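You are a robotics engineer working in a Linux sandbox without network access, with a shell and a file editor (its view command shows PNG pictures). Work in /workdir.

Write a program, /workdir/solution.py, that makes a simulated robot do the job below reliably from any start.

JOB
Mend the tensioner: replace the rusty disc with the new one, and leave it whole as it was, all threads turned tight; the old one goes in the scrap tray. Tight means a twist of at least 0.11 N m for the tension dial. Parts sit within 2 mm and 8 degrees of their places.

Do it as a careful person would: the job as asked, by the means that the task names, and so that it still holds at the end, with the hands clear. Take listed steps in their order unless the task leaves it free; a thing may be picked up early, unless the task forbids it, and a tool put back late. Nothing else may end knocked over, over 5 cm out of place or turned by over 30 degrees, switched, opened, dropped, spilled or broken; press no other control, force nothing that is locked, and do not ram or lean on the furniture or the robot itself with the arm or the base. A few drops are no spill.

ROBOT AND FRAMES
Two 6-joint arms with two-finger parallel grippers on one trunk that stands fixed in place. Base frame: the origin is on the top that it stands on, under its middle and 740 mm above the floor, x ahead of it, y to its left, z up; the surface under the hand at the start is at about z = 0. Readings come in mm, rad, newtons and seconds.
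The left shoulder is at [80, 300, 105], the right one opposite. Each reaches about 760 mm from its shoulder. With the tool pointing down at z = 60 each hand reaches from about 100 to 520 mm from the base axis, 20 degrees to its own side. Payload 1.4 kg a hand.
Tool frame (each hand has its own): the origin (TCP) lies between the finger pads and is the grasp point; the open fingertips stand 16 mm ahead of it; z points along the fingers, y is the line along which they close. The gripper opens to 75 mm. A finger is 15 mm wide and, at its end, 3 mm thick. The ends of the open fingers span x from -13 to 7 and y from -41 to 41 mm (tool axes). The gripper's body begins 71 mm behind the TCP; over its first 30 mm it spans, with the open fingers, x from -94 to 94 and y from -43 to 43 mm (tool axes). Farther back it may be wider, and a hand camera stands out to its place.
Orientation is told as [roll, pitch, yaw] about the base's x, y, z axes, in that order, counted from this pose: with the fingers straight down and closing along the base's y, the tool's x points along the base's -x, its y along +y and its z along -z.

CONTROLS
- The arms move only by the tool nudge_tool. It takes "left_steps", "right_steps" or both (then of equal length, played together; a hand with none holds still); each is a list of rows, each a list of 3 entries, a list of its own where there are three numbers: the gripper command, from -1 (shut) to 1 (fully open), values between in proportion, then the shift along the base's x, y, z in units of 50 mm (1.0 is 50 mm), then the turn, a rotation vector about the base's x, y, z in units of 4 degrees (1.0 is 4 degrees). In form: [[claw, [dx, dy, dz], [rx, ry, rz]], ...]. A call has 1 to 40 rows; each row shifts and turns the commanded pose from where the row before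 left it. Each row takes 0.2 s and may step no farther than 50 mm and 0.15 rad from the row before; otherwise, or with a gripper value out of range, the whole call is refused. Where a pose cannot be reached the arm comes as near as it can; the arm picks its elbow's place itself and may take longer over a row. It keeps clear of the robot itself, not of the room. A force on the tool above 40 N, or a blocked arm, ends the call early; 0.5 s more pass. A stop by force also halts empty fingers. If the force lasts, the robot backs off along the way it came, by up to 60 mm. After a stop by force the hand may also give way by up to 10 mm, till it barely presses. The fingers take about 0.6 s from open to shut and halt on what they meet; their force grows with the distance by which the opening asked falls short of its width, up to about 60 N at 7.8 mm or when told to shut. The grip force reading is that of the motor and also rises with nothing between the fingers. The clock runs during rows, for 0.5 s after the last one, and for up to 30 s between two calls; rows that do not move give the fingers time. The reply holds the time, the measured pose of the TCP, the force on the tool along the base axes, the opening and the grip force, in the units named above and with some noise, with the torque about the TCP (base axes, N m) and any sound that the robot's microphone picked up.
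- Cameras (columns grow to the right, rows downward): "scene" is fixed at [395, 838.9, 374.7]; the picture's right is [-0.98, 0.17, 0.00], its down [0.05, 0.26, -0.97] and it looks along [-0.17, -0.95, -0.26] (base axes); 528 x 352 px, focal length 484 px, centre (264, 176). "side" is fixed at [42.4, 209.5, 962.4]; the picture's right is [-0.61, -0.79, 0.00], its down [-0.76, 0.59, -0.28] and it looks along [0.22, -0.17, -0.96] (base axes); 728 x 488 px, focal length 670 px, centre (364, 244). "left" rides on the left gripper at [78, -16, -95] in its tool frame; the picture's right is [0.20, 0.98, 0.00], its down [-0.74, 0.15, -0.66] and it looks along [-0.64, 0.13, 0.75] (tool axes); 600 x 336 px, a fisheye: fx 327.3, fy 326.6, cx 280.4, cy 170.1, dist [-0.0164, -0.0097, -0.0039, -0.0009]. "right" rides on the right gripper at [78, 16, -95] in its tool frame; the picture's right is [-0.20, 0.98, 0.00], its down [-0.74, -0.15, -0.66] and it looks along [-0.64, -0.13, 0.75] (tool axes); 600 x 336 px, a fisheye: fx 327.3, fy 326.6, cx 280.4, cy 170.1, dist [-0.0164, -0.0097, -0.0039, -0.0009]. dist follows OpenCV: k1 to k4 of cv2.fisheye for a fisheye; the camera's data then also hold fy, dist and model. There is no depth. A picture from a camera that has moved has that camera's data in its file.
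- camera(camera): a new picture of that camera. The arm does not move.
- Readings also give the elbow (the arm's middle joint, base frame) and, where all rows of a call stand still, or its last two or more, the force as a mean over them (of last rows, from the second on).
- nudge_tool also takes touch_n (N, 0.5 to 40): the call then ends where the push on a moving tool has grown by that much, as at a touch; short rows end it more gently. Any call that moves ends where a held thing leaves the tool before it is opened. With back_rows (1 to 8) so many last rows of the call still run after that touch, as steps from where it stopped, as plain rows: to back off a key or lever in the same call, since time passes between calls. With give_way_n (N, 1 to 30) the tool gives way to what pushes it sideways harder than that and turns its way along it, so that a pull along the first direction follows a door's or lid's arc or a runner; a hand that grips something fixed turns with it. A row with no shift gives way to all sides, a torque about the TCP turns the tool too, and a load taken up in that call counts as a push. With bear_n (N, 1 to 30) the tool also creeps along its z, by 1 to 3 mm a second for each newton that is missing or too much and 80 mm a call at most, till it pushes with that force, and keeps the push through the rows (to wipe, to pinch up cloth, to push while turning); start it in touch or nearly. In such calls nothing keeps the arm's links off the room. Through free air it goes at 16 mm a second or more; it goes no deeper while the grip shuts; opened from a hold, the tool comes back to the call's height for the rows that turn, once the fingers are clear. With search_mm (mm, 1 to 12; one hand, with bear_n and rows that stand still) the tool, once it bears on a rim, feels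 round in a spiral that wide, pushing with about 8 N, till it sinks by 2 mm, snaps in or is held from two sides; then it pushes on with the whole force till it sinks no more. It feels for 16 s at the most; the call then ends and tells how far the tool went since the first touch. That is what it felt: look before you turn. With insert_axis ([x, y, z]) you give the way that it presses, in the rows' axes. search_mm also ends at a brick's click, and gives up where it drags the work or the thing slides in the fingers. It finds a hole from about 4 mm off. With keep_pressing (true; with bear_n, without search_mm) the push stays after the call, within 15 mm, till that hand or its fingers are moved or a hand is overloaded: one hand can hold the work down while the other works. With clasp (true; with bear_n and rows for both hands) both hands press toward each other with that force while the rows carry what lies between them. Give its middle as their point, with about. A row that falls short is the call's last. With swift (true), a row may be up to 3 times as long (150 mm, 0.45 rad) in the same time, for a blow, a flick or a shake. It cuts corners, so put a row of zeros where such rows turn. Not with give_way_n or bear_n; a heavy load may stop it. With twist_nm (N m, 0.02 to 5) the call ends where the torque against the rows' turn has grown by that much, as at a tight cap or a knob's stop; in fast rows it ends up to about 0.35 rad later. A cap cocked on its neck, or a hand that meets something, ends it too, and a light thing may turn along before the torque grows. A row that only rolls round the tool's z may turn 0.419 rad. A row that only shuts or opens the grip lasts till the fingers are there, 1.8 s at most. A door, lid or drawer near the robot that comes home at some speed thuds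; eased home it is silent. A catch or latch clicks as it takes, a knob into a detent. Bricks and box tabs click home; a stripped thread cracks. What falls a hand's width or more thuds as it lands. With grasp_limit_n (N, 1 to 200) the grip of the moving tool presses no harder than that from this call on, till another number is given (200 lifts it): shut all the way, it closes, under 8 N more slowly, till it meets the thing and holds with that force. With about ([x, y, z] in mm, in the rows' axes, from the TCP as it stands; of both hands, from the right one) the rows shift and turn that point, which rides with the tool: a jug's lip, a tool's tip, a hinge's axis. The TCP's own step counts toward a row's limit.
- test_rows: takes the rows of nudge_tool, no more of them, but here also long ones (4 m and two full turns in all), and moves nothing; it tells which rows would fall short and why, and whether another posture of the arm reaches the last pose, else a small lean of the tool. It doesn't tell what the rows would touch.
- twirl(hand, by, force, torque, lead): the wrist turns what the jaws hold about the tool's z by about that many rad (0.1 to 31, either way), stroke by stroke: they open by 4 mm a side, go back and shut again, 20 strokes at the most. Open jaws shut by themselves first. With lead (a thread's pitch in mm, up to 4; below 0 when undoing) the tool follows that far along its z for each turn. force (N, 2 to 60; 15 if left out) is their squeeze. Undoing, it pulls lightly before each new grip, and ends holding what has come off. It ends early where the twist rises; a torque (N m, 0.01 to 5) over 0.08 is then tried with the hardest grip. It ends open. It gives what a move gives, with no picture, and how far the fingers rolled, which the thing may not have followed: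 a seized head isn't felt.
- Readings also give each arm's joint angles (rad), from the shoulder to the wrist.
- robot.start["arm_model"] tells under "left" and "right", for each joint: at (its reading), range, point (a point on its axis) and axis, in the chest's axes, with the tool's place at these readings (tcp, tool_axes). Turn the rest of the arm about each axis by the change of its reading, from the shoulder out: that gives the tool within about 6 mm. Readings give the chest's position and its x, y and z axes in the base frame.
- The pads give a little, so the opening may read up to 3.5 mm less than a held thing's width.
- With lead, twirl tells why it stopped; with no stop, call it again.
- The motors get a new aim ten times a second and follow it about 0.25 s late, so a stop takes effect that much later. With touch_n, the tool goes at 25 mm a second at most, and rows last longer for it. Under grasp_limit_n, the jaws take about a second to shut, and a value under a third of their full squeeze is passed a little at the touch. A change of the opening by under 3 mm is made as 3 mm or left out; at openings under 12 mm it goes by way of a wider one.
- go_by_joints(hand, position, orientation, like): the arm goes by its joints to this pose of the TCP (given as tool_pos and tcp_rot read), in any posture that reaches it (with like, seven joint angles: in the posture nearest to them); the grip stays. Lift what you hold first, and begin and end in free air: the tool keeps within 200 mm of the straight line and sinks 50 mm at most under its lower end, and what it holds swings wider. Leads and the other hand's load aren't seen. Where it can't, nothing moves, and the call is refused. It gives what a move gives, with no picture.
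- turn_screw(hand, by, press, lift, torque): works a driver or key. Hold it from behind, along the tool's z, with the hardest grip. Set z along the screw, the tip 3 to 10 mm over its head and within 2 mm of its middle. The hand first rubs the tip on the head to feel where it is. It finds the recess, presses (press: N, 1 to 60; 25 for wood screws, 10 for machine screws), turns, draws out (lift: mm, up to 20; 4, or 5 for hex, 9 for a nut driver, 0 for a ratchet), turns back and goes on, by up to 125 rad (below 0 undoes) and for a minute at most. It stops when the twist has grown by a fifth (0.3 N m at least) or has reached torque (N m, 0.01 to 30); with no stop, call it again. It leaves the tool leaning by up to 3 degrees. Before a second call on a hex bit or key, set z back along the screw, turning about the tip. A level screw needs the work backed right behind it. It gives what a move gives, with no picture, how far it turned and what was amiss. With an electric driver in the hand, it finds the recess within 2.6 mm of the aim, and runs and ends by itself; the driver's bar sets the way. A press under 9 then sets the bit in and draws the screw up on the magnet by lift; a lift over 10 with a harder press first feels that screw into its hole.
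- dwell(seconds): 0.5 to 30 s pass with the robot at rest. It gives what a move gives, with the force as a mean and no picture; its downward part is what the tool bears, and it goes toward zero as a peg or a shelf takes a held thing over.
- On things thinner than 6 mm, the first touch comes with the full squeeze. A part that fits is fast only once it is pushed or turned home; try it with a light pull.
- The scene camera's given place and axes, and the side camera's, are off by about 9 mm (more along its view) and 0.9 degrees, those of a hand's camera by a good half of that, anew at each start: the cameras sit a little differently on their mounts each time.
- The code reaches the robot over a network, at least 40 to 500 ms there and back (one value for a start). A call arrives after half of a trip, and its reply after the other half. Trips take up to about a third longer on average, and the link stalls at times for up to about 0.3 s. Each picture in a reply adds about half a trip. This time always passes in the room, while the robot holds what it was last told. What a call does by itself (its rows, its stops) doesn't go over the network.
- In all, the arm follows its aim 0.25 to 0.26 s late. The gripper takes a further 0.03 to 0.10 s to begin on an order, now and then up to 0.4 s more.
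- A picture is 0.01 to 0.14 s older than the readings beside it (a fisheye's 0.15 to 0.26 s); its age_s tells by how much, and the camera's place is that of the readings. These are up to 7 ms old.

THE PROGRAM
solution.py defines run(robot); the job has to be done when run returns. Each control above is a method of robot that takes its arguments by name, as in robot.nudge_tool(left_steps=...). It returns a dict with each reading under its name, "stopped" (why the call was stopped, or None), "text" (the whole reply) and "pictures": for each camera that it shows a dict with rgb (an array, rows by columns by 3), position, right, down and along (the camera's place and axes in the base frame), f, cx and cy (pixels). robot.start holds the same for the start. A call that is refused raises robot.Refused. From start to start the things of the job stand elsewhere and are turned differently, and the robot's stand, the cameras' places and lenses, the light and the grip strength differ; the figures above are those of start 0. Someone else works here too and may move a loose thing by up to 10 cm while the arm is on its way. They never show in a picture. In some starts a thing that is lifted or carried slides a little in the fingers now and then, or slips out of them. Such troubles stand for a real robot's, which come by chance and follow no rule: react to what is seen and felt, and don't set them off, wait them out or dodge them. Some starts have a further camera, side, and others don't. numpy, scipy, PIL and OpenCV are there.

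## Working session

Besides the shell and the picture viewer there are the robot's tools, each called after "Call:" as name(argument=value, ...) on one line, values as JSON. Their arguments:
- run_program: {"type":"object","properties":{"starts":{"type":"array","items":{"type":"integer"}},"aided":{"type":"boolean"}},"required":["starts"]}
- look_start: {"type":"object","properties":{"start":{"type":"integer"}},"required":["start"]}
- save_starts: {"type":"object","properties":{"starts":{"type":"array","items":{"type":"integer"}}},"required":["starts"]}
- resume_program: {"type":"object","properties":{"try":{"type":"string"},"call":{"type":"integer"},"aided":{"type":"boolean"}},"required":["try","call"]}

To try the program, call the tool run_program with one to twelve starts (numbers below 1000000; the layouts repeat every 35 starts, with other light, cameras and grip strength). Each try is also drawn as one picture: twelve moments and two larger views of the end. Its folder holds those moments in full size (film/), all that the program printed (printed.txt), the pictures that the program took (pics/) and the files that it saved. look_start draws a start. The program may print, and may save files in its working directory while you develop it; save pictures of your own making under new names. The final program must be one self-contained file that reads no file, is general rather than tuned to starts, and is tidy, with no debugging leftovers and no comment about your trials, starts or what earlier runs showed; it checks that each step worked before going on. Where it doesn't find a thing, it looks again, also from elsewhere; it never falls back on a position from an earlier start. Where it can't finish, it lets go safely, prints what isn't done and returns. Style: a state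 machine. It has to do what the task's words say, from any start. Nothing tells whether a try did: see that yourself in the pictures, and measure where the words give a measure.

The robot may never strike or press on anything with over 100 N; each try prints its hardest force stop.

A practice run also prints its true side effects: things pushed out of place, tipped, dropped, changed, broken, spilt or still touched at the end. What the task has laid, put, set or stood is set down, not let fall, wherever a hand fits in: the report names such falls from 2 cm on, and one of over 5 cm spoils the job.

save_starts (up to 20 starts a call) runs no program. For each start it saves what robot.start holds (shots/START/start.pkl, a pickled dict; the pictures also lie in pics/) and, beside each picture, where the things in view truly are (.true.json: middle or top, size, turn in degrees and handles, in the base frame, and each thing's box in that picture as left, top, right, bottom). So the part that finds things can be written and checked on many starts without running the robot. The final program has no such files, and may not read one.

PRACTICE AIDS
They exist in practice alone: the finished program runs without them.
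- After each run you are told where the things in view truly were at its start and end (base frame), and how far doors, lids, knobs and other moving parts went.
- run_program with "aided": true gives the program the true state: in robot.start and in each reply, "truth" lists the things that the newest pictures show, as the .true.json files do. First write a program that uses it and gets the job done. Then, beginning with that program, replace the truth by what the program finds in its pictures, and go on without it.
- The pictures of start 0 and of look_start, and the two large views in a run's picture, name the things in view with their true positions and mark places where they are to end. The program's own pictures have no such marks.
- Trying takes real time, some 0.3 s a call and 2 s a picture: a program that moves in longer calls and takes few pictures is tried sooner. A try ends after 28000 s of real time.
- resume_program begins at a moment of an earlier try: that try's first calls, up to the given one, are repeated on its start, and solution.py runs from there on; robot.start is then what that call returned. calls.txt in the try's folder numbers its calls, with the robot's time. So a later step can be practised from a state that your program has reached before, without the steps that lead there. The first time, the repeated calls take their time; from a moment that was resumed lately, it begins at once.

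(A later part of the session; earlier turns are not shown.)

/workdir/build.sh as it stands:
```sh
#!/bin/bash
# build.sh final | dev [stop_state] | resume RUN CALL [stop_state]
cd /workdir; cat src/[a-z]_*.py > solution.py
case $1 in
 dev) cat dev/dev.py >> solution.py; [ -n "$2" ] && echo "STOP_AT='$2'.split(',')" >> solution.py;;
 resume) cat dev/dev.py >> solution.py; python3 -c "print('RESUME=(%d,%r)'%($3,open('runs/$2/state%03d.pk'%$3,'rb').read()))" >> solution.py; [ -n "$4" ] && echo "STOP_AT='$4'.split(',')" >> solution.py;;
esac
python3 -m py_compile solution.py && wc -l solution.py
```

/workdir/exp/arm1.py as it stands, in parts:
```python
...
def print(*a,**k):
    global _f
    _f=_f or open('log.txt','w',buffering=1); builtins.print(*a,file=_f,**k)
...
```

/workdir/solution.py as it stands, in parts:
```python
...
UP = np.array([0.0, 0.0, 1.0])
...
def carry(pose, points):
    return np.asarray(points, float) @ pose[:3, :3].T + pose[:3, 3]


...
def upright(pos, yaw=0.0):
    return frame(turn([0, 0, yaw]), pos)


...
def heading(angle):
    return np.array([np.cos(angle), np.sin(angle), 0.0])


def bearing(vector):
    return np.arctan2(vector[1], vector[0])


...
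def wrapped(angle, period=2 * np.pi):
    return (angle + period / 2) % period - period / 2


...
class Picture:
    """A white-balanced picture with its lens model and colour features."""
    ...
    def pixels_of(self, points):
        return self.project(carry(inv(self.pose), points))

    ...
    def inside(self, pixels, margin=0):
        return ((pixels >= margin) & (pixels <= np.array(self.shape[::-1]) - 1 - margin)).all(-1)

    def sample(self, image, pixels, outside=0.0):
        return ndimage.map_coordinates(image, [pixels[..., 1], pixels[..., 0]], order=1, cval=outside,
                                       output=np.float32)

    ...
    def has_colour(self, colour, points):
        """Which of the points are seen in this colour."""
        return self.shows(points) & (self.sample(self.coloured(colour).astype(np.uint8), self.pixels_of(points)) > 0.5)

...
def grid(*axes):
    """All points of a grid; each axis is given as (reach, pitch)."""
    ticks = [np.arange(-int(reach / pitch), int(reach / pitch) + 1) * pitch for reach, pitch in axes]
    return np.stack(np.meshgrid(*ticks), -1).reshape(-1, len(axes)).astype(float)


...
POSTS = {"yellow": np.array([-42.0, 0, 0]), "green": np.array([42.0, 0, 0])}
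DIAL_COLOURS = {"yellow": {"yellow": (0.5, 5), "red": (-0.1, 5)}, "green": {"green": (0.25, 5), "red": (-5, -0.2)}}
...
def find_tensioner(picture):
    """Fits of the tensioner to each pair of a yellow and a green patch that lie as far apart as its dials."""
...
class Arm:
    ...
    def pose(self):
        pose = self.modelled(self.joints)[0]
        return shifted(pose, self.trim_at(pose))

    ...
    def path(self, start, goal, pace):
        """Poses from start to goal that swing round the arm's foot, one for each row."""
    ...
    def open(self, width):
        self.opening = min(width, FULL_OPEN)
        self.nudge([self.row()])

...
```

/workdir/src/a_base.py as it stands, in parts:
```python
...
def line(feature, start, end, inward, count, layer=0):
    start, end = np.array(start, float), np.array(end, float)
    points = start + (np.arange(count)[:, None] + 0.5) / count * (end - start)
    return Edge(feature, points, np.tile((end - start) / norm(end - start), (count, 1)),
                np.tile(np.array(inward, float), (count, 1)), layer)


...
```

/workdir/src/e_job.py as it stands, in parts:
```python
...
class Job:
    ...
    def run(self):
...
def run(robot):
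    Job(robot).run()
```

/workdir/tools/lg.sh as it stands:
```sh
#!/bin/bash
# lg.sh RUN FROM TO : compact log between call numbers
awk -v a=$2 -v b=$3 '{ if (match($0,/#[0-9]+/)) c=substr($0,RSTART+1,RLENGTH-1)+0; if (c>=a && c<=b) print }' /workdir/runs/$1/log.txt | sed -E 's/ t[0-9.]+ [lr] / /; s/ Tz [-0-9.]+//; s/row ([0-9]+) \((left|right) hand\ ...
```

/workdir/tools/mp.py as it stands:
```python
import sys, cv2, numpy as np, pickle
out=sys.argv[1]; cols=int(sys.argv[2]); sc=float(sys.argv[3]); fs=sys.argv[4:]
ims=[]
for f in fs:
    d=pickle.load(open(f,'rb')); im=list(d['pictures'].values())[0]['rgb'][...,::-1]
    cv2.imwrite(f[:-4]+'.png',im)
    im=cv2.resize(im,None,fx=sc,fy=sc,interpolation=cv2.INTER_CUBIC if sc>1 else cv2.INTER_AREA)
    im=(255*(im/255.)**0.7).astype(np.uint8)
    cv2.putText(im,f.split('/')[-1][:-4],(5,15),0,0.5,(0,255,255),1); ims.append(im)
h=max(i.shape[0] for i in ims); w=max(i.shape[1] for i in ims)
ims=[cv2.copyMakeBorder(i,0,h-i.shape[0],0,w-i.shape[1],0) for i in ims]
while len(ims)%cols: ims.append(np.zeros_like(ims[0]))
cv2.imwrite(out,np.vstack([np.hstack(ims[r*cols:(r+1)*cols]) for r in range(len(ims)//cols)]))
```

View /workdir/tmp/a.png

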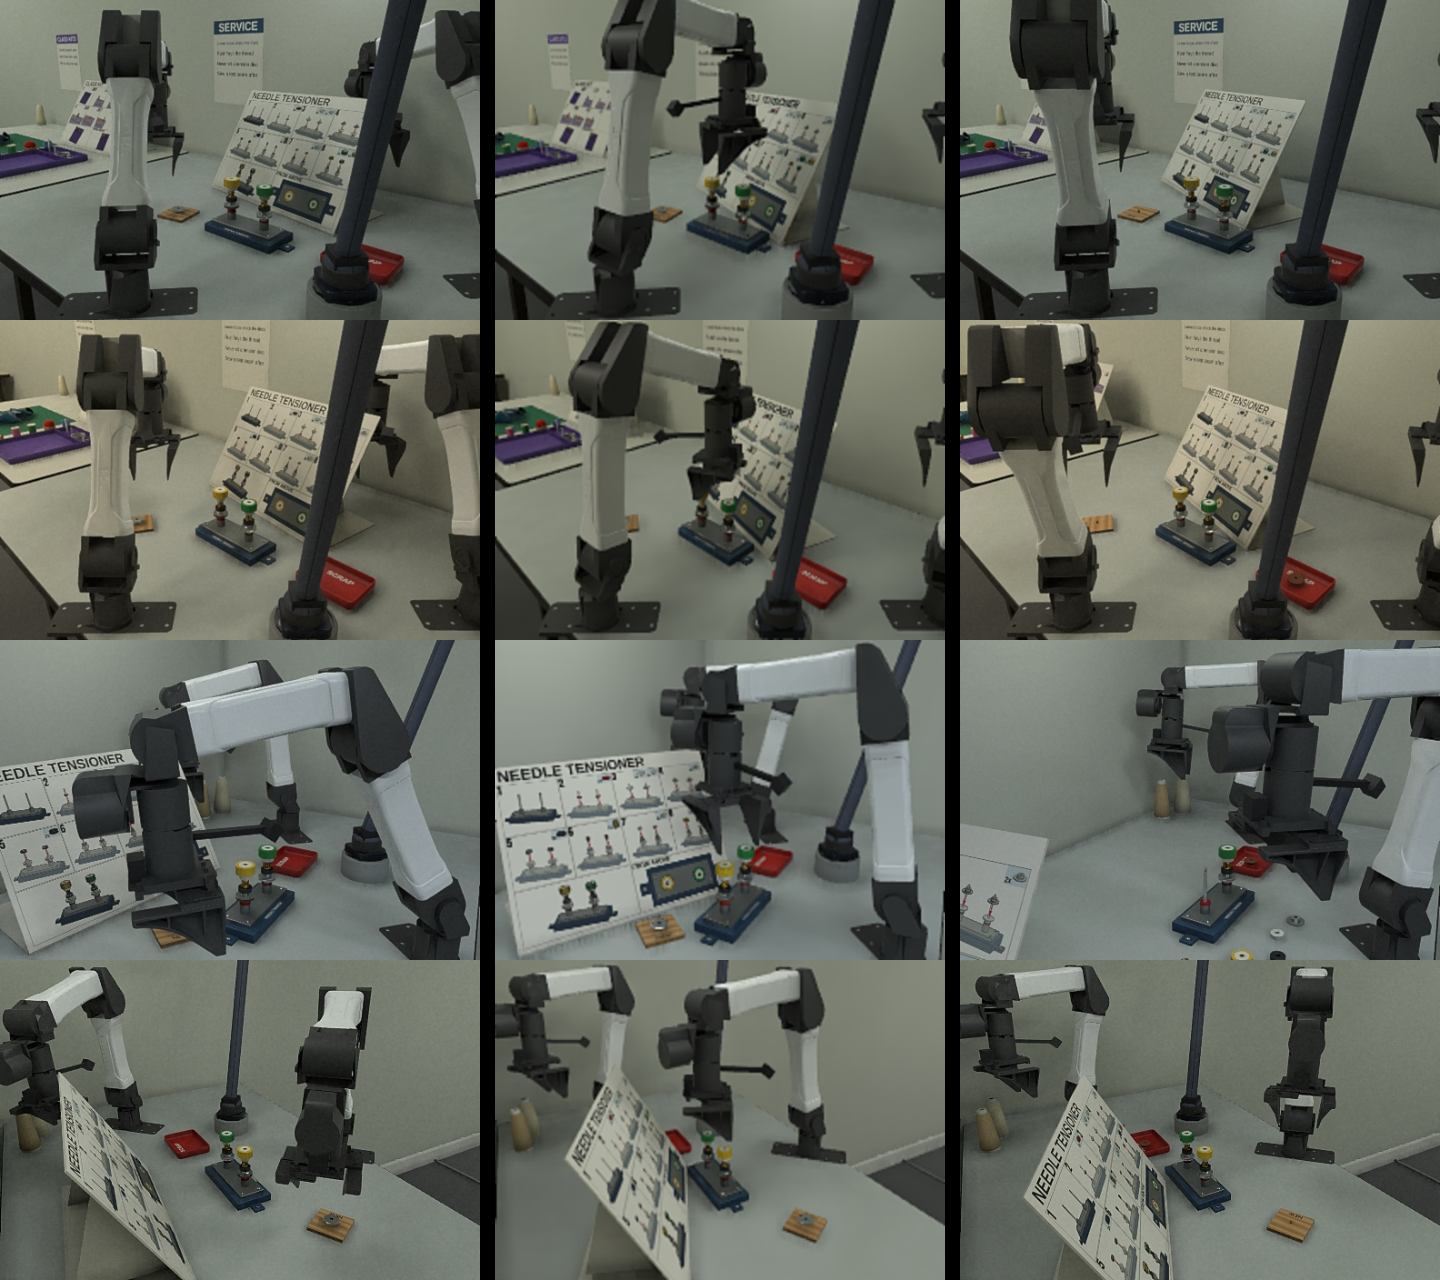

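```bash
cd /workdir && python3 - <<'E'
import cv2,numpy as np
a=cv2.imread('shots/3/pics/000_scene.png'); b=cv2.imread('shots/5/pics/000_scene.png')
def crop(im,x0,y0,x1,y1,s=4):
    c=cv2.resize(im[y0:y1,x0:x1],None,fx=s,fy=s,interpolation=cv2.INTER_CUBIC)
    for x in range((x0//20+1)*20,x1,20): cv2.line(c,(int((x-x0+.5)*s),0),(int((x-x0+.5)*s),8),(0,255,255)); cv2.putText(c,str(x),(int((x-x0)*s)-10,20),0,0.4,(0,255,255))
    for y in range((y0//20+1)*20,y1,20): cv2.line(c,(0,int((y-y0+.5)*s)),(8,int((y-y0+.5)*s)),(0,255,255)); cv2.putText(c,str(y),(10,int((y-y0)*s)+5),0,0.4,(0,255,255))
    return c
import glob
c=cv2.imread(sorted(glob.glob('runs/030_start3/pics/*scene.png'))[-1]); d=cv2.imread(sorted(glob.glob('runs/030_start8/pics/*scene.png'))[-1])
cv2.imwrite('tmp/a.png',np.hstack([crop(c,205,85,405,285),crop(d,150,60,350,260)]))
E
```

```text
(no output)
```

View /workdir/tmp/a.png

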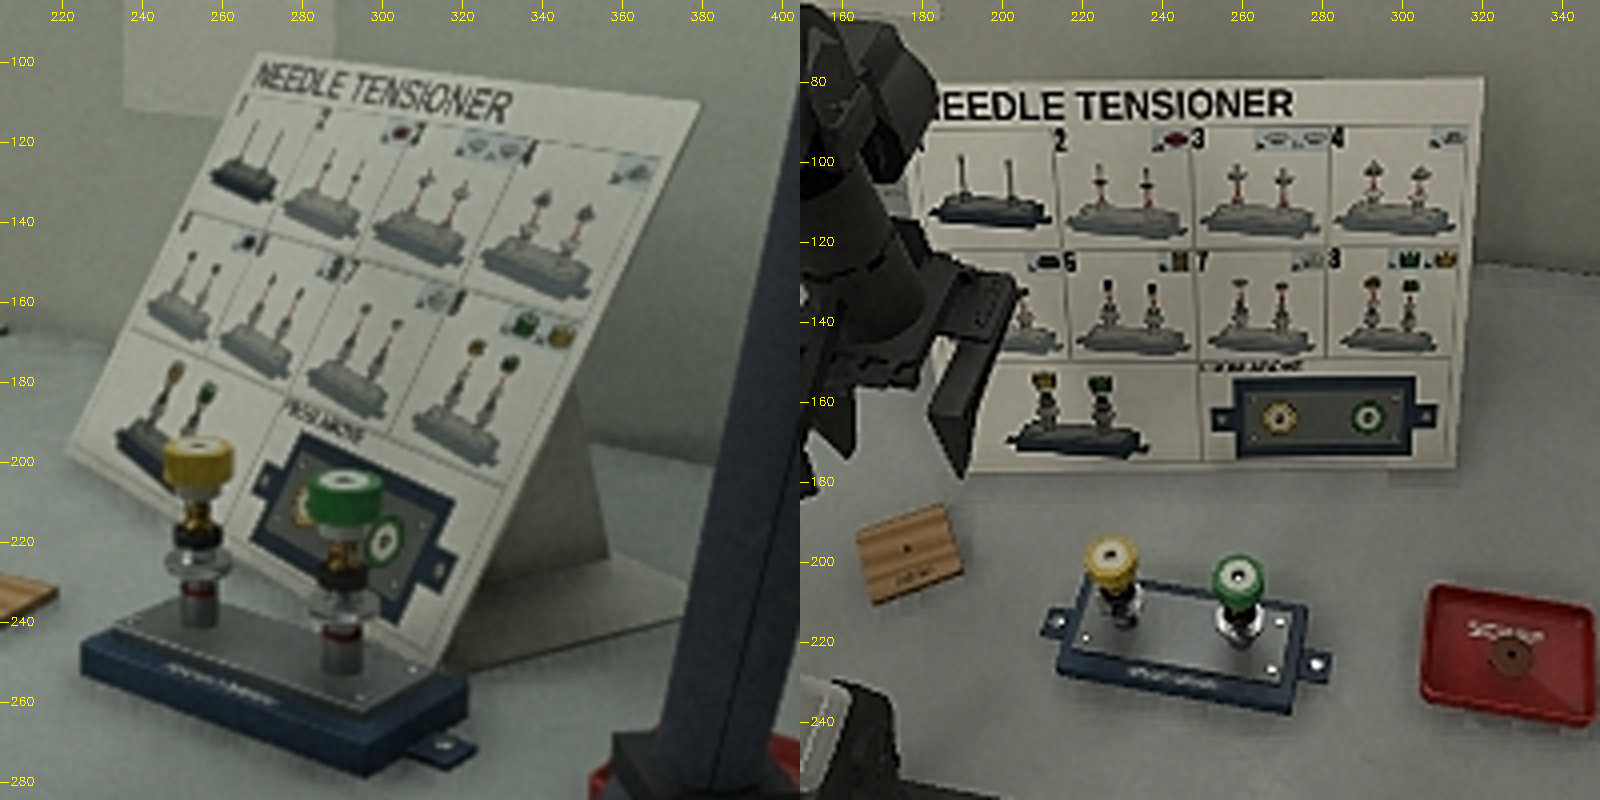

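```bash
cd /workdir && cat > tools/board.py <<'E'
import sys,pickle,glob,json; sys.path.insert(0,'/workdir')
from solution import *
from scipy.optimize import least_squares, minimize
def load(f):
    d=json.load(open(f[:-4]+'.json')); d['rgb']=cv2.imread(f)[...,::-1]; return Picture(d)
def bpts(x,y,yaw,u,v,w,h,lean):
    return carry(upright([x,y,0],yaw),np.stack([u*w/2,v*h*np.sin(lean),v*h*np.cos(lean)+1],-1))
p3=load(sorted(glob.glob('/workdir/runs/030_start3/pics/*scene.png'))[-1]); p8=load(sorted(glob.glob('/workdir/runs/030_start8/pics/*scene.png'))[-1])
def res(q):
    a=p3.pixels_of(bpts(*q[:3],np.array([-1,1,-1,1.]),np.array([1,1,0,0.]),*q[6:]))-(np.array([[269.5,98.2],[380,110.2],[221.5,199.5],[313,253]])-.5)
    b=p8.pixels_of(bpts(*q[3:6],np.array([1,1,0.]),np.array([1,0,0.]),*q[6:]))-(np.array([[320.75,79],[313.75,176.75],[250,177]])-.5)
    return np.r_[a.ravel(),b.ravel()]
r=least_squares(res,[380,40,-2.7,400,170,-1.4,350,280,0.4]); q=r.x; DIM=q[6:]
U,V=np.meshgrid(np.linspace(-.97,.97,56),np.linspace(.97,.03,42))
def grab(p,s,blur):
    P=bpts(*s,U,V,*DIM); px=p.pixels_of(P); ok=p.inside(px,1)&(carry(inv(p.pose),P)[...,2]>50)
    im=p.sample(p.g,px); ok&=p.sample(p.dark,px)<0.5
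    return im,ok
def prep(p):
    p.g=cv2.GaussianBlur(p.features['light'],(0,0),0.8); p.dark=cv2.dilate(cv2.morphologyEx((p.features['light']<0.4).astype(np.uint8),cv2.MORPH_OPEN,np.ones((9,9))),np.ones((5,5))).astype(np.float32); return p
def band(im,ok,s):
    w=ok.astype(np.float32); f=lambda t:cv2.GaussianBlur(im*w,(0,0),t)/(cv2.GaussianBlur(w,(0,0),t)+1e-3)
    return f(s)-f(4*s+1)
prep(p3);prep(p8)
T,ok=grab(p8,q[3:6],0); T3,ok3=grab(p3,q[:3],0); T=np.where(ok,T,T3*np.median(T[ok&ok3])/np.median(T3[ok&ok3]))
TB={s:band(T,np.ones_like(ok),s) for s in(0.6,1.5)}
def score(ps,s,sc):
    tot=0
    for p in ps:
        if (p.pose[:3,3]-[s[0],s[1],0])@heading(s[2]-np.pi/2)+p.pose[2,3]*np.tan(DIM[2])<30: continue
        im,ok=grab(p,s,0)
        if ok.mean()<0.15: continue
        a=band(im,ok,sc)[ok]; b=TB[sc][ok]; tot+=(a@b)/norm(a)/norm(b)*ok.mean()**.5
    return tot
def fit(ps,W):
    c=[(*carry(W,[x,y,0])[:2],bearing(W[:3,0])+a) for x in np.arange(-130,131,20) for y in np.arange(60,260,20) for a in np.arange(-.45,.46,.15)]
    sc=np.array([score(ps,s,1.5) for s in c]); out=[]
    for i in np.argsort(-sc)[:5]:
        s=np.array(c[i])
        for k in(1.5,0.6):
            o=minimize(lambda v:-score(ps,v,k),s,method='Nelder-Mead',options=dict(initial_simplex=s+np.vstack([np.zeros(3),np.diag([8,8,.06])]),maxfev=120)); s=o.x
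        out.append((-o.fun,s))
    return max(out,key=lambda t:t[0])
L=[(309,132,-135),(275,162,-90),(275,212,-90),(225,212,-90),(292,-115,-45),(225,162,-90)]
LT=[upright(np.array([x,y,0.])+42*heading(np.radians(a)),np.radians(a)) for x,y,a in L]
def one(s):
    ps=[prep(load(f)) for f in sorted(glob.glob(f'/workdir/shots/{s}/pics/000_s*.png'))]
    v=[sum((p.has_colour(c,carry(W,POSTS[n]+grid((20,5),(20,5),(10,5))+106*UP)).mean()+.01)**.5 for p in ps for n,c in DIAL_COLOURS.items()) for W in LT]; k=int(np.argmax(v)); W=LT[k]
    best=max((fit([p],W) for p in ps),key=lambda t:t[0]); b=best[1]
    st=pickle.load(open(f'/workdir/shots/{s}/start.pkl','rb'))
    return s,k,best[0],b,st['left_tool_pos'],st['right_tool_pos']
if __name__=='__main__':
    print(q,np.degrees(q[8]),abs(r.fun).max())
    import multiprocessing as mp; cv2.setNumThreads(0)
    out=mp.Pool().map(one,range(35)); pickle.dump((DIM,LT,out),open('/workdir/tmp/boards.pk','wb'))
    for s,k,sc,b,l,r_ in sorted(out,key=lambda o:o[1]):
        W=LT[k]; print(s,k,round(sc,2),carry(inv(W),[b[0],b[1],0])[:2].round(),round(np.degrees(wrapped(b[2]-bearing(W[:3,0])))),np.round(l),np.round(r_))
E
nproc; time OMP_NUM_THREADS=1 python3 tools/board.py
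```

```text
2
[521.39  98.21  -2.71 387.74 137.55  -1.4  428.29 311.48   0.51] 29.376140911510927 2.4606792271601847
0 0 0.7 [-72. 193.] 7 [398. 297. 119.] [ 306. -297.  126.]
2 0 0.82 [-113.  177.] 1 [397. 297. 119.] [ 306. -298.  126.]
3 0 0.87 [-86. 141.] -10 [397. 297. 113.] [ 388. -221.  120.]
5 0 0.8 [-65. 121.] -8 [398. 297. 113.] [ 389. -221.  120.]
7 0 0.84 [-66. 205.] -11 [399. 297. 110.] [ 307. -298.  125.]
9 0 0.76 [ 19. 173.] 16 [398. 297. 127.] [ 309. -297.  181.]
10 0 0.74 [-56. 163.] -4 [398. 297. 116.] [ 306. -299.  124.]
11 0 0.18 [-166.  173.] 33 [388. 220. 124.] [ 399. -297.  128.]
13 0 0.85 [-95. 204.] -14 [397. 297. 117.] [ 306. -297.  123.]
16 0 0.83 [-39. 118.] 6 [397. 297. 119.] [ 306. -297.  125.]
18 0 0.61 [-123.  128.] 9 [397. 297. 107.] [ 387. -221.  122.]
23 0 0.84 [-137.  121.] -10 [399. 297. 112.] [ 389. -220.  128.]
26 0 0.83 [-120.  167.] -8 [400. 297. 120.] [ 388. -221.  123.]
27 0 0.8 [ -8. 147.] 0 [395. 297. 120.] [ 305. -299.  126.]
28 0 0.84 [-111.  125.] 10 [396. 297. 118.] [ 306. -297.  126.]
29 0 0.84 [-64. 109.] -10 [397. 297. 114.] [ 388. -221.  121.]
30 0 0.7 [-61. 137.] 11 [398. 296. 123.] [ 306. -297.  127.]
32 0 0.87 [-49. 124.] -1 [399. 297. 114.] [ 388. -220.  121.]
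33 0 0.76 [-128.  120.] -10 [398. 297. 104.] [ 388. -221.  122.]
1 1 0.84 [ 50. 195.] -1 [397. 297. 120.] [ 398. -297.  127.]
4 1 0.89 [ 47. 184.] 11 [398. 297. 114.] [ 398. -297.  120.]
12 1 0.7 [ 68. 177.] 16 [388. 220. 126.] [ 398. -297.  120.]
14 1 0.61 [ 22. 149.] 8 [397. 297. 133.] [ 398. -297.  121.]
24 1 0.85 [ 91. 250.] -4 [398. 296. 116.] [ 398. -297.  120.]
25 1 0.8 [ 56. 148.] -7 [397. 296. 114.] [ 398. -297.  120.]
31 1 0.79 [ 51. 248.] -3 [397. 297. 113.] [ 398. -297.  120.]
15 2 0.47 [141. 220.] 6 [397. 297. 126.] [ 398. -297.  121.]
22 2 0.82 [ 88. 211.] -10 [397. 297. 128.] [ 399. -297.  119.]
34 2 0.86 [-26. 233.] -2 [399. 297. 145.] [ 397. -297.  121.]
17 3 0.71 [-22. 180.] 8 [307. 298. 108.] [ 398. -296.  118.]
19 3 0.56 [-31. 194.] 4 [395. 297. 137.] [ 398. -297.  121.]
20 3 0.78 [ -8. 227.] -3 [396. 297. 119.] [ 397. -296.  124.]
6 4 0.86 [ -1. 188.] -16 [306. 297. 120.] [ 398. -297.  119.]
21 4 0.59 [ 39. 132.] 2 [388. 220. 130.] [ 399. -296.  120.]
8 5 0.74 [-18. 163.] 10 [305. 297. 128.] [ 397. -297.  121.]
real	0m42.709s
user	1m12.957s
sys	0m0.445s
```

```bash
cd /workdir && cat > tools/bm.py <<'E'
# board displacement between the first and last scene/side picture of runs
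import sys; sys.path.insert(0,'/workdir/tools')
from board import *
_,LT,OUT=pickle.load(open('/workdir/tmp/boards.pk','rb'))
def refine(ps,s,wide):
    c=[s+[x,y,a] for x in np.arange(-wide,wide+1,15) for y in np.arange(-wide,wide+1,15) for a in np.arange(-wide/180,wide/180+.01,.083)]
    s=c[np.argmax([score(ps,v,1.5) for v in c])]
    for k in(1.5,0.6):
        o=minimize(lambda v:-score(ps,v,k),s,method='Nelder-Mead',options=dict(initial_simplex=s+np.vstack([np.zeros(3),np.diag([8,8,.06])]),maxfev=150)); s=o.x
    return s,-o.fun/len(ps)
def onerun(run):
    n=int(run.split('start')[1])%35; b=OUT[n][3]
    if n==11: b=fit([prep(load('/workdir/shots/11/pics/000_scene.png'))],LT[4])[1]
    res=[]
    for cam in('scene','side'):
        fs=sorted(glob.glob(f'/workdir/runs/{run}/pics/*_{cam}.png'))
        if len(fs)<2: continue
        a,sa=refine([prep(load(fs[0]))],b,30); e,se=refine([prep(load(fs[-1]))],a,60)
        res.append(f'{cam} {norm(e[:2]-a[:2]):.0f}mm {np.degrees(e[2]-a[2]):.1f}deg ({sa:.2f},{se:.2f})')
    return run+' '+'; '.join(res)
if __name__=='__main__':
    import multiprocessing as mp; cv2.setNumThreads(0)
    print('\n'.join(mp.Pool().map(onerun,sys.argv[1:])))
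E
ls runs/030_start11/pics | head -4; OMP_NUM_THREADS=1 python3 tools/bm.py $(cd runs; ls -d 028* 029* 030*); sh tools/lg.sh 030_start11 221 247 | cut -c1-170; grep "tensioner \[" runs/030_start11/log.txt
```

```text
000_left.json
000_left.png
000_right.json
000_right.png
028_start17 scene 0mm -0.2deg (0.64,0.84); side 1mm 0.0deg (0.71,0.72)
028_start34 scene 1mm 0.3deg (0.64,0.77); side 0mm -0.0deg (0.86,0.86)
028_start4 scene 57mm 11.8deg (0.26,0.16); side 1mm 0.1deg (0.89,0.87)
028_start6 scene 1mm 0.1deg (0.42,0.86); side 0mm 0.0deg (0.86,0.86)
029_start0 scene 6mm 0.3deg (0.41,0.78); side 0mm -0.0deg (0.70,0.70)
029_start1 scene 4mm 0.5deg (0.46,0.72); side 0mm 0.0deg (0.84,0.84)
029_start11 scene 1mm -0.1deg (0.59,0.59); side 0mm -0.1deg (0.86,0.87)
029_start14 scene 3mm 0.4deg (0.61,0.61); side 25mm 0.8deg (0.14,0.86)
029_start15 scene 3mm 0.7deg (0.46,0.60); side 15mm -4.6deg (0.26,0.22)
029_start17 scene 1mm -0.2deg (0.64,0.84); side 0mm 0.2deg (0.71,0.72)
030_start10 scene 75mm -15.3deg (0.74,0.35); side 54mm -15.9deg (0.70,0.14)
030_start11 scene 1mm -0.1deg (0.59,0.59); side 0mm -0.1deg (0.86,0.87)
030_start2 scene 3mm -0.1deg (0.82,0.81); side 2mm 0.4deg (0.56,0.84)
030_start3 scene 85mm -10.1deg (0.60,0.64); side 78mm -10.1deg (0.87,0.86)
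030_start5 scene 46mm -7.2deg (0.64,0.69); side 46mm -8.1deg (0.80,0.84)
030_start7 scene 81mm -15.1deg (0.45,0.23); side 67mm 10.7deg (0.84,0.16)
030_start8 scene 0mm 0.0deg (0.74,0.96); side 3mm -0.6deg (0.42,0.43)
030_start9 scene 3mm 0.4deg (0.42,0.84); side 0mm 0.0deg (0.76,0.76)
 #221 n7 [354.2 -198.8 135.9] tilt [3.5 1.3] F [-0.6, -0.9, -0.7] w 31.0 
== SCRAP at call 221 rusty disc
 #223 n11 [478.9 -363.5 149.6] tilt [16.4 -2.4] F [-1.5, 0.6, 0.0] w 31.0 
 #224 look held 45/0.98 pt [-0.75 -0.18 20.22]
 stance [572.12 -365.33 4.52] [0. 21.]
 #226 n7 [560.6 -361.5 68.3] tilt [18.3 -2.2] F [1.0, -0.8, -0.2] w 31.0 
 #227 look held 46/1.00 pt [-0.78 -0.18 20.22]
== SCRAP at call 227 rusty disc
 #229 n7 [483.1 -362.2 172.6] tilt [21. -2.7] F [-2.2, 0.0, -1.9] w 31.0 
 #230 look held 46/1.00 pt [-0.77 -0.16 20.22]
 stance [579.09 -367.54 4.53] [0. 24.]
 #232 n8 [565.5 -367.2 53.7] tilt [18.1 -2.5] F [1.3, -0.8, -0.5] w 31.0 
 #233 look held 46/1.00 pt [-0.77 -0.17 20.22]
== SCRAP at call 233 rusty disc
 #235 n8 [474.5 -364.2 178.4] tilt [18. -2.3] F [-3.3, 0.6, -0.7] w 31.0 
 #236 look held 46/1.00 pt [-0.76 -0.16 20.22]
== SCRAP at call 236 rusty disc
 #238 n4 [467.1 -362.7 141.4] tilt [14.6 -1.9] F [-1.5, -0.6, -0.8] w 31.0 
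 #239 look held 46/1.00 pt [-0.75 -0.18 20.22]
 stance [566.97 -360.04 4.52] [0. 21.]
 #241 n7 [555.2 -358.4 76.5] tilt [18.8 -2.1] F [2.3, 0.3, 0.6] w 31.0 
 #242 look held 46/1.00 pt [-0.78 -0.16 20.22]
== SCRAP at call 242 rusty disc
 #244 n7 [480.9 -356.5 160. ] tilt [19.9 -2.2] F [-1.8, 0.0, -2.5] w 31.0 
 #245 look held 41/0.89 pt [-0.84 -0.04 20.22]
== SCRAP at call 245 rusty disc
 #247 n5 [485.8 -308. 150.1] tilt [16.1 0.1] F [1.3, 0.3, 1.1] w 31.0 
    tensioner [ 385.78 -227.26    0.  ] -43.18663511936525 yellow 46 lean 0.06 rest ((227.67762756347656, -130.59661865234375), (75.17448425292969, 72.37017822265625), 76.9803237915039) tray ((573.2657470703125, -365.2423095703125), (102.84777069091797, 128.72682189941406), 47.00752258300781)
```

```bash
cd /workdir && python3 tools/mp.py tmp/a.png 3 0.8 $(ls runs/030_start11/2[2-4]?.pkl | head -9)
```

```text
(no output)
```

View /workdir/tmp/a.png

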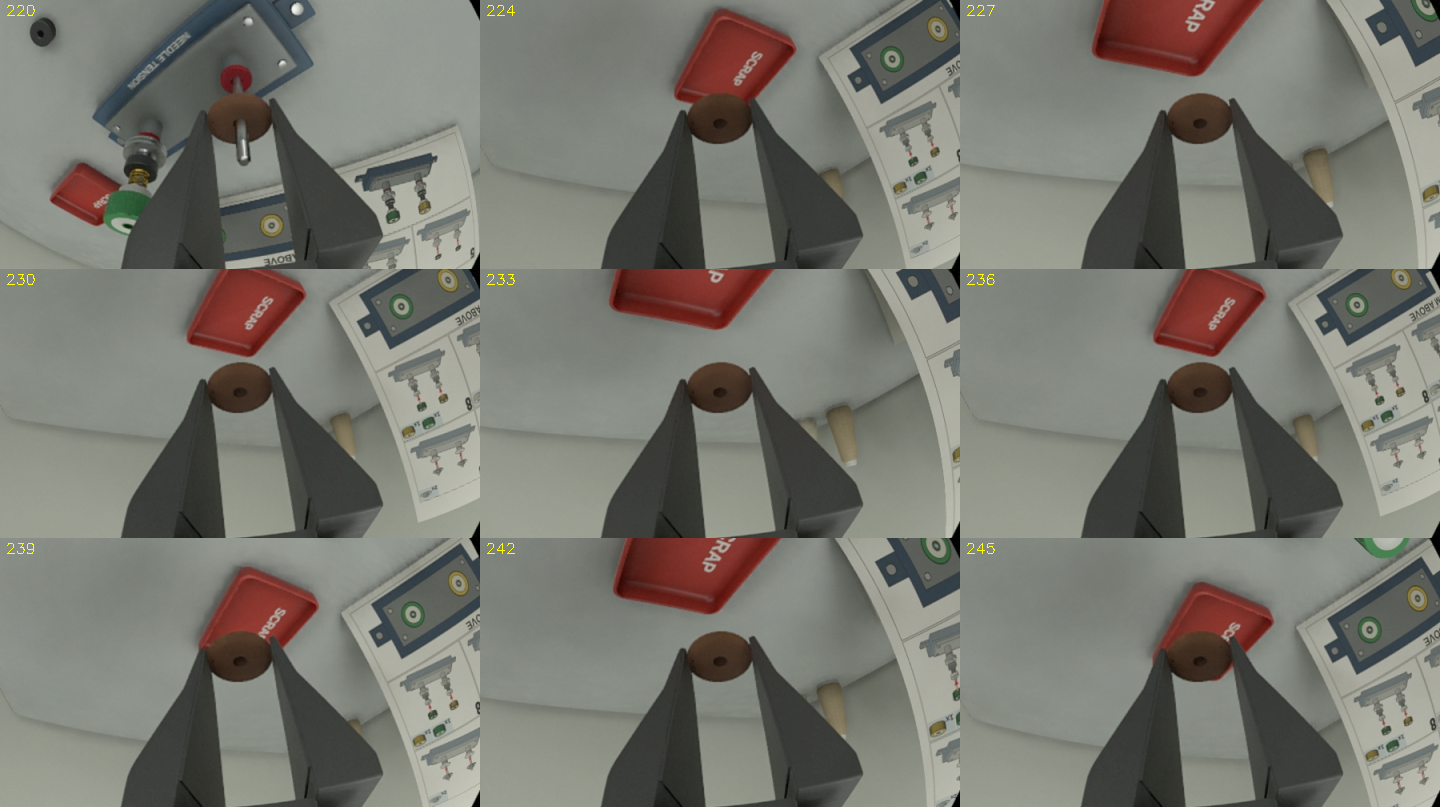

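```bash
cd /workdir && ./build.sh final >/dev/null && cat > tmp/sv.py <<'E'
import sys,pickle,json,glob; sys.path.insert(0,'/workdir')
from solution import *
DIM,LT,OUT=pickle.load(open('/workdir/tmp/boards.pk','rb'))
for s in range(35):
    st=pickle.load(open(f'shots/{s}/start.pkl','rb')); W=LT[4 if s==11 else OUT[s][1]]; t=f'{s}:'
    for c,d in st['pictures'].items():
        p=Picture(d)
        for f in find_tensioner(p):
            P=p.pose@f.pose; e=carry(P,50*UP)-carry(W,50*UP)
            t+=f' {c}[{f.hits}/{f.share:.2f} {norm(e[:2]):.0f},{e[2]:.0f} {np.degrees(wrapped(bearing(P[:3,0])-bearing(W[:3,0]))):.0f}]'
    print(t,'' if 'side' in st['pictures'] else '(no side)')
E
python3 tmp/sv.py
```

```text
0: scene[48/0.18 73,6 57] scene[199/0.72 26,10 -1] side[281/0.98 8,-11 0] 
1: side[261/0.99 10,-5 -0] 
2: scene[60/0.22 55,9 -74] scene[204/0.76 10,-4 0] side[110/0.41 61,2 180] 
3: scene[61/0.25 827,-8 -166] scene[183/0.65 12,8 -0] side[284/0.99 16,-7 1] 
4: scene[120/0.44 82,-9 -180] scene[188/0.68 3,-8 0] side[276/0.99 5,-9 -0] 
5: scene[54/0.20 938,21 168] scene[175/0.63 22,12 1] side[55/0.19 81,5 -125] side[253/0.97 8,0 0] side[253/0.97 8,0 0] 
6: scene[214/0.76 14,-3 0] right[23/0.08 147,1 113] right[61/0.31 79,2 -109] side[46/0.16 129,3 112] side[68/0.23 87,-3 -160] side[271/0.99 12,-1 0] 
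7: scene[195/0.72 23,8 0] side[76/0.28 100,11 -154] side[199/0.75 14,2 0] 
8: scene[251/0.94 7,-1 -1] side[246/0.88 3,-1 0] side[246/0.88 3,-1 0] 
9: scene[51/0.19 55,2 84] scene[203/0.74 19,-1 -0] side[77/0.29 85,0 -164] side[209/0.77 8,-2 0] side[209/0.77 7,-2 0] 
10: scene[61/0.22 62,5 -106] scene[222/0.84 14,-10 0] side[167/0.63 9,-2 -0] 
11: scene[217/0.82 123,9 -0] right[153/0.81 89,8 2] right[153/0.81 89,8 2] right[154/0.82 89,8 2] right[154/0.82 89,8 2] right[154/0.82 89,8 2] right[154/0.82 89,8 2] right[42/0.15 171,4 155] right[32/0.11 178,10 151] right[55/0.22 133,4 -83] right[54/0.22 133,4 -83] side[72/0.28 181,6 -150] side[113/0.40 194,-4 180] side[251/0.88 108,-6 -0] 
12: scene[194/0.67 11,-5 -0] right[49/0.22 695,6 172] side[272/0.98 7,-10 -0] 
13: scene[251/0.92 15,15 0] side[82/0.31 92,9 -159] side[211/0.79 5,4 0] 
14: scene[225/0.84 1,2 -0] side[60/0.22 92,4 -146] side[242/0.88 9,-7 -0] 
15: scene[60/0.22 33,6 35] scene[204/0.76 6,6 -1] side[211/0.77 6,-3 0] side[211/0.77 6,-3 -0] 
16: scene[59/0.21 61,4 79] scene[214/0.77 2,-7 -0] side[279/0.98 7,-1 -1] 
17: side[272/0.98 6,6 0] 
18: scene[231/0.92 6,26 1] side[85/0.30 87,-2 103] side[226/0.80 18,-5 -1] side[53/0.18 44,9 57] 
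19: scene[239/0.84 10,-2 -0] side[211/0.75 3,6 -0] 
20: scene[69/0.27 92,7 -154] scene[228/0.88 16,-3 -0] side[266/0.96 2,-6 -0] 
21: scene[73/0.26 44,-2 69] scene[193/0.71 7,6 1] right[27/0.16 67,3 -133] right[32/0.18 68,-5 -136] side[66/0.23 77,13 -134] side[215/0.81 3,-3 -0] 
22: scene[64/0.24 40,-5 44] scene[203/0.75 21,1 0] side[272/0.99 3,-9 -0] side[272/0.99 3,-9 -0] 
23: scene[57/0.21 37,7 -64] scene[202/0.75 8,-1 -1] side[274/1.00 7,-5 0] side[274/1.00 7,-5 0] 
24: scene[247/0.92 9,7 1] side[278/0.95 12,2 -0] 
25: side[35/0.13 966,-2 -163] side[263/0.97 12,-14 0] side[264/0.97 12,-14 0] side[60/0.22 232,-18 -5] 
26: scene[195/0.72 7,8 -0] side[266/0.99 4,1 0] 
27: scene[71/0.26 940,2 161] scene[239/0.88 9,7 0] side[49/0.17 55,6 -130] side[242/0.92 4,-5 0] 
28: scene[186/0.66 5,-4 -1] side[273/1.00 20,4 -0] 
29: scene[258/0.95 14,-10 0] side[75/0.26 90,4 -127] side[251/0.96 3,8 -0] 
30: scene[60/0.21 72,13 84] scene[183/0.66 10,1 -0] side[74/0.27 83,6 -149] side[245/0.94 1,4 -0] 
31: side[242/0.88 3,-4 -0] 
32: scene[199/0.75 5,0 -1] side[280/0.99 10,-2 0] 
33: scene[224/0.79 15,-12 0] side[46/0.17 1006,10 -122] side[45/0.17 986,12 -66] side[256/0.95 3,-1 0] 
34: scene[179/0.66 1,3 -0] side[243/0.92 11,-1 0] 
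```

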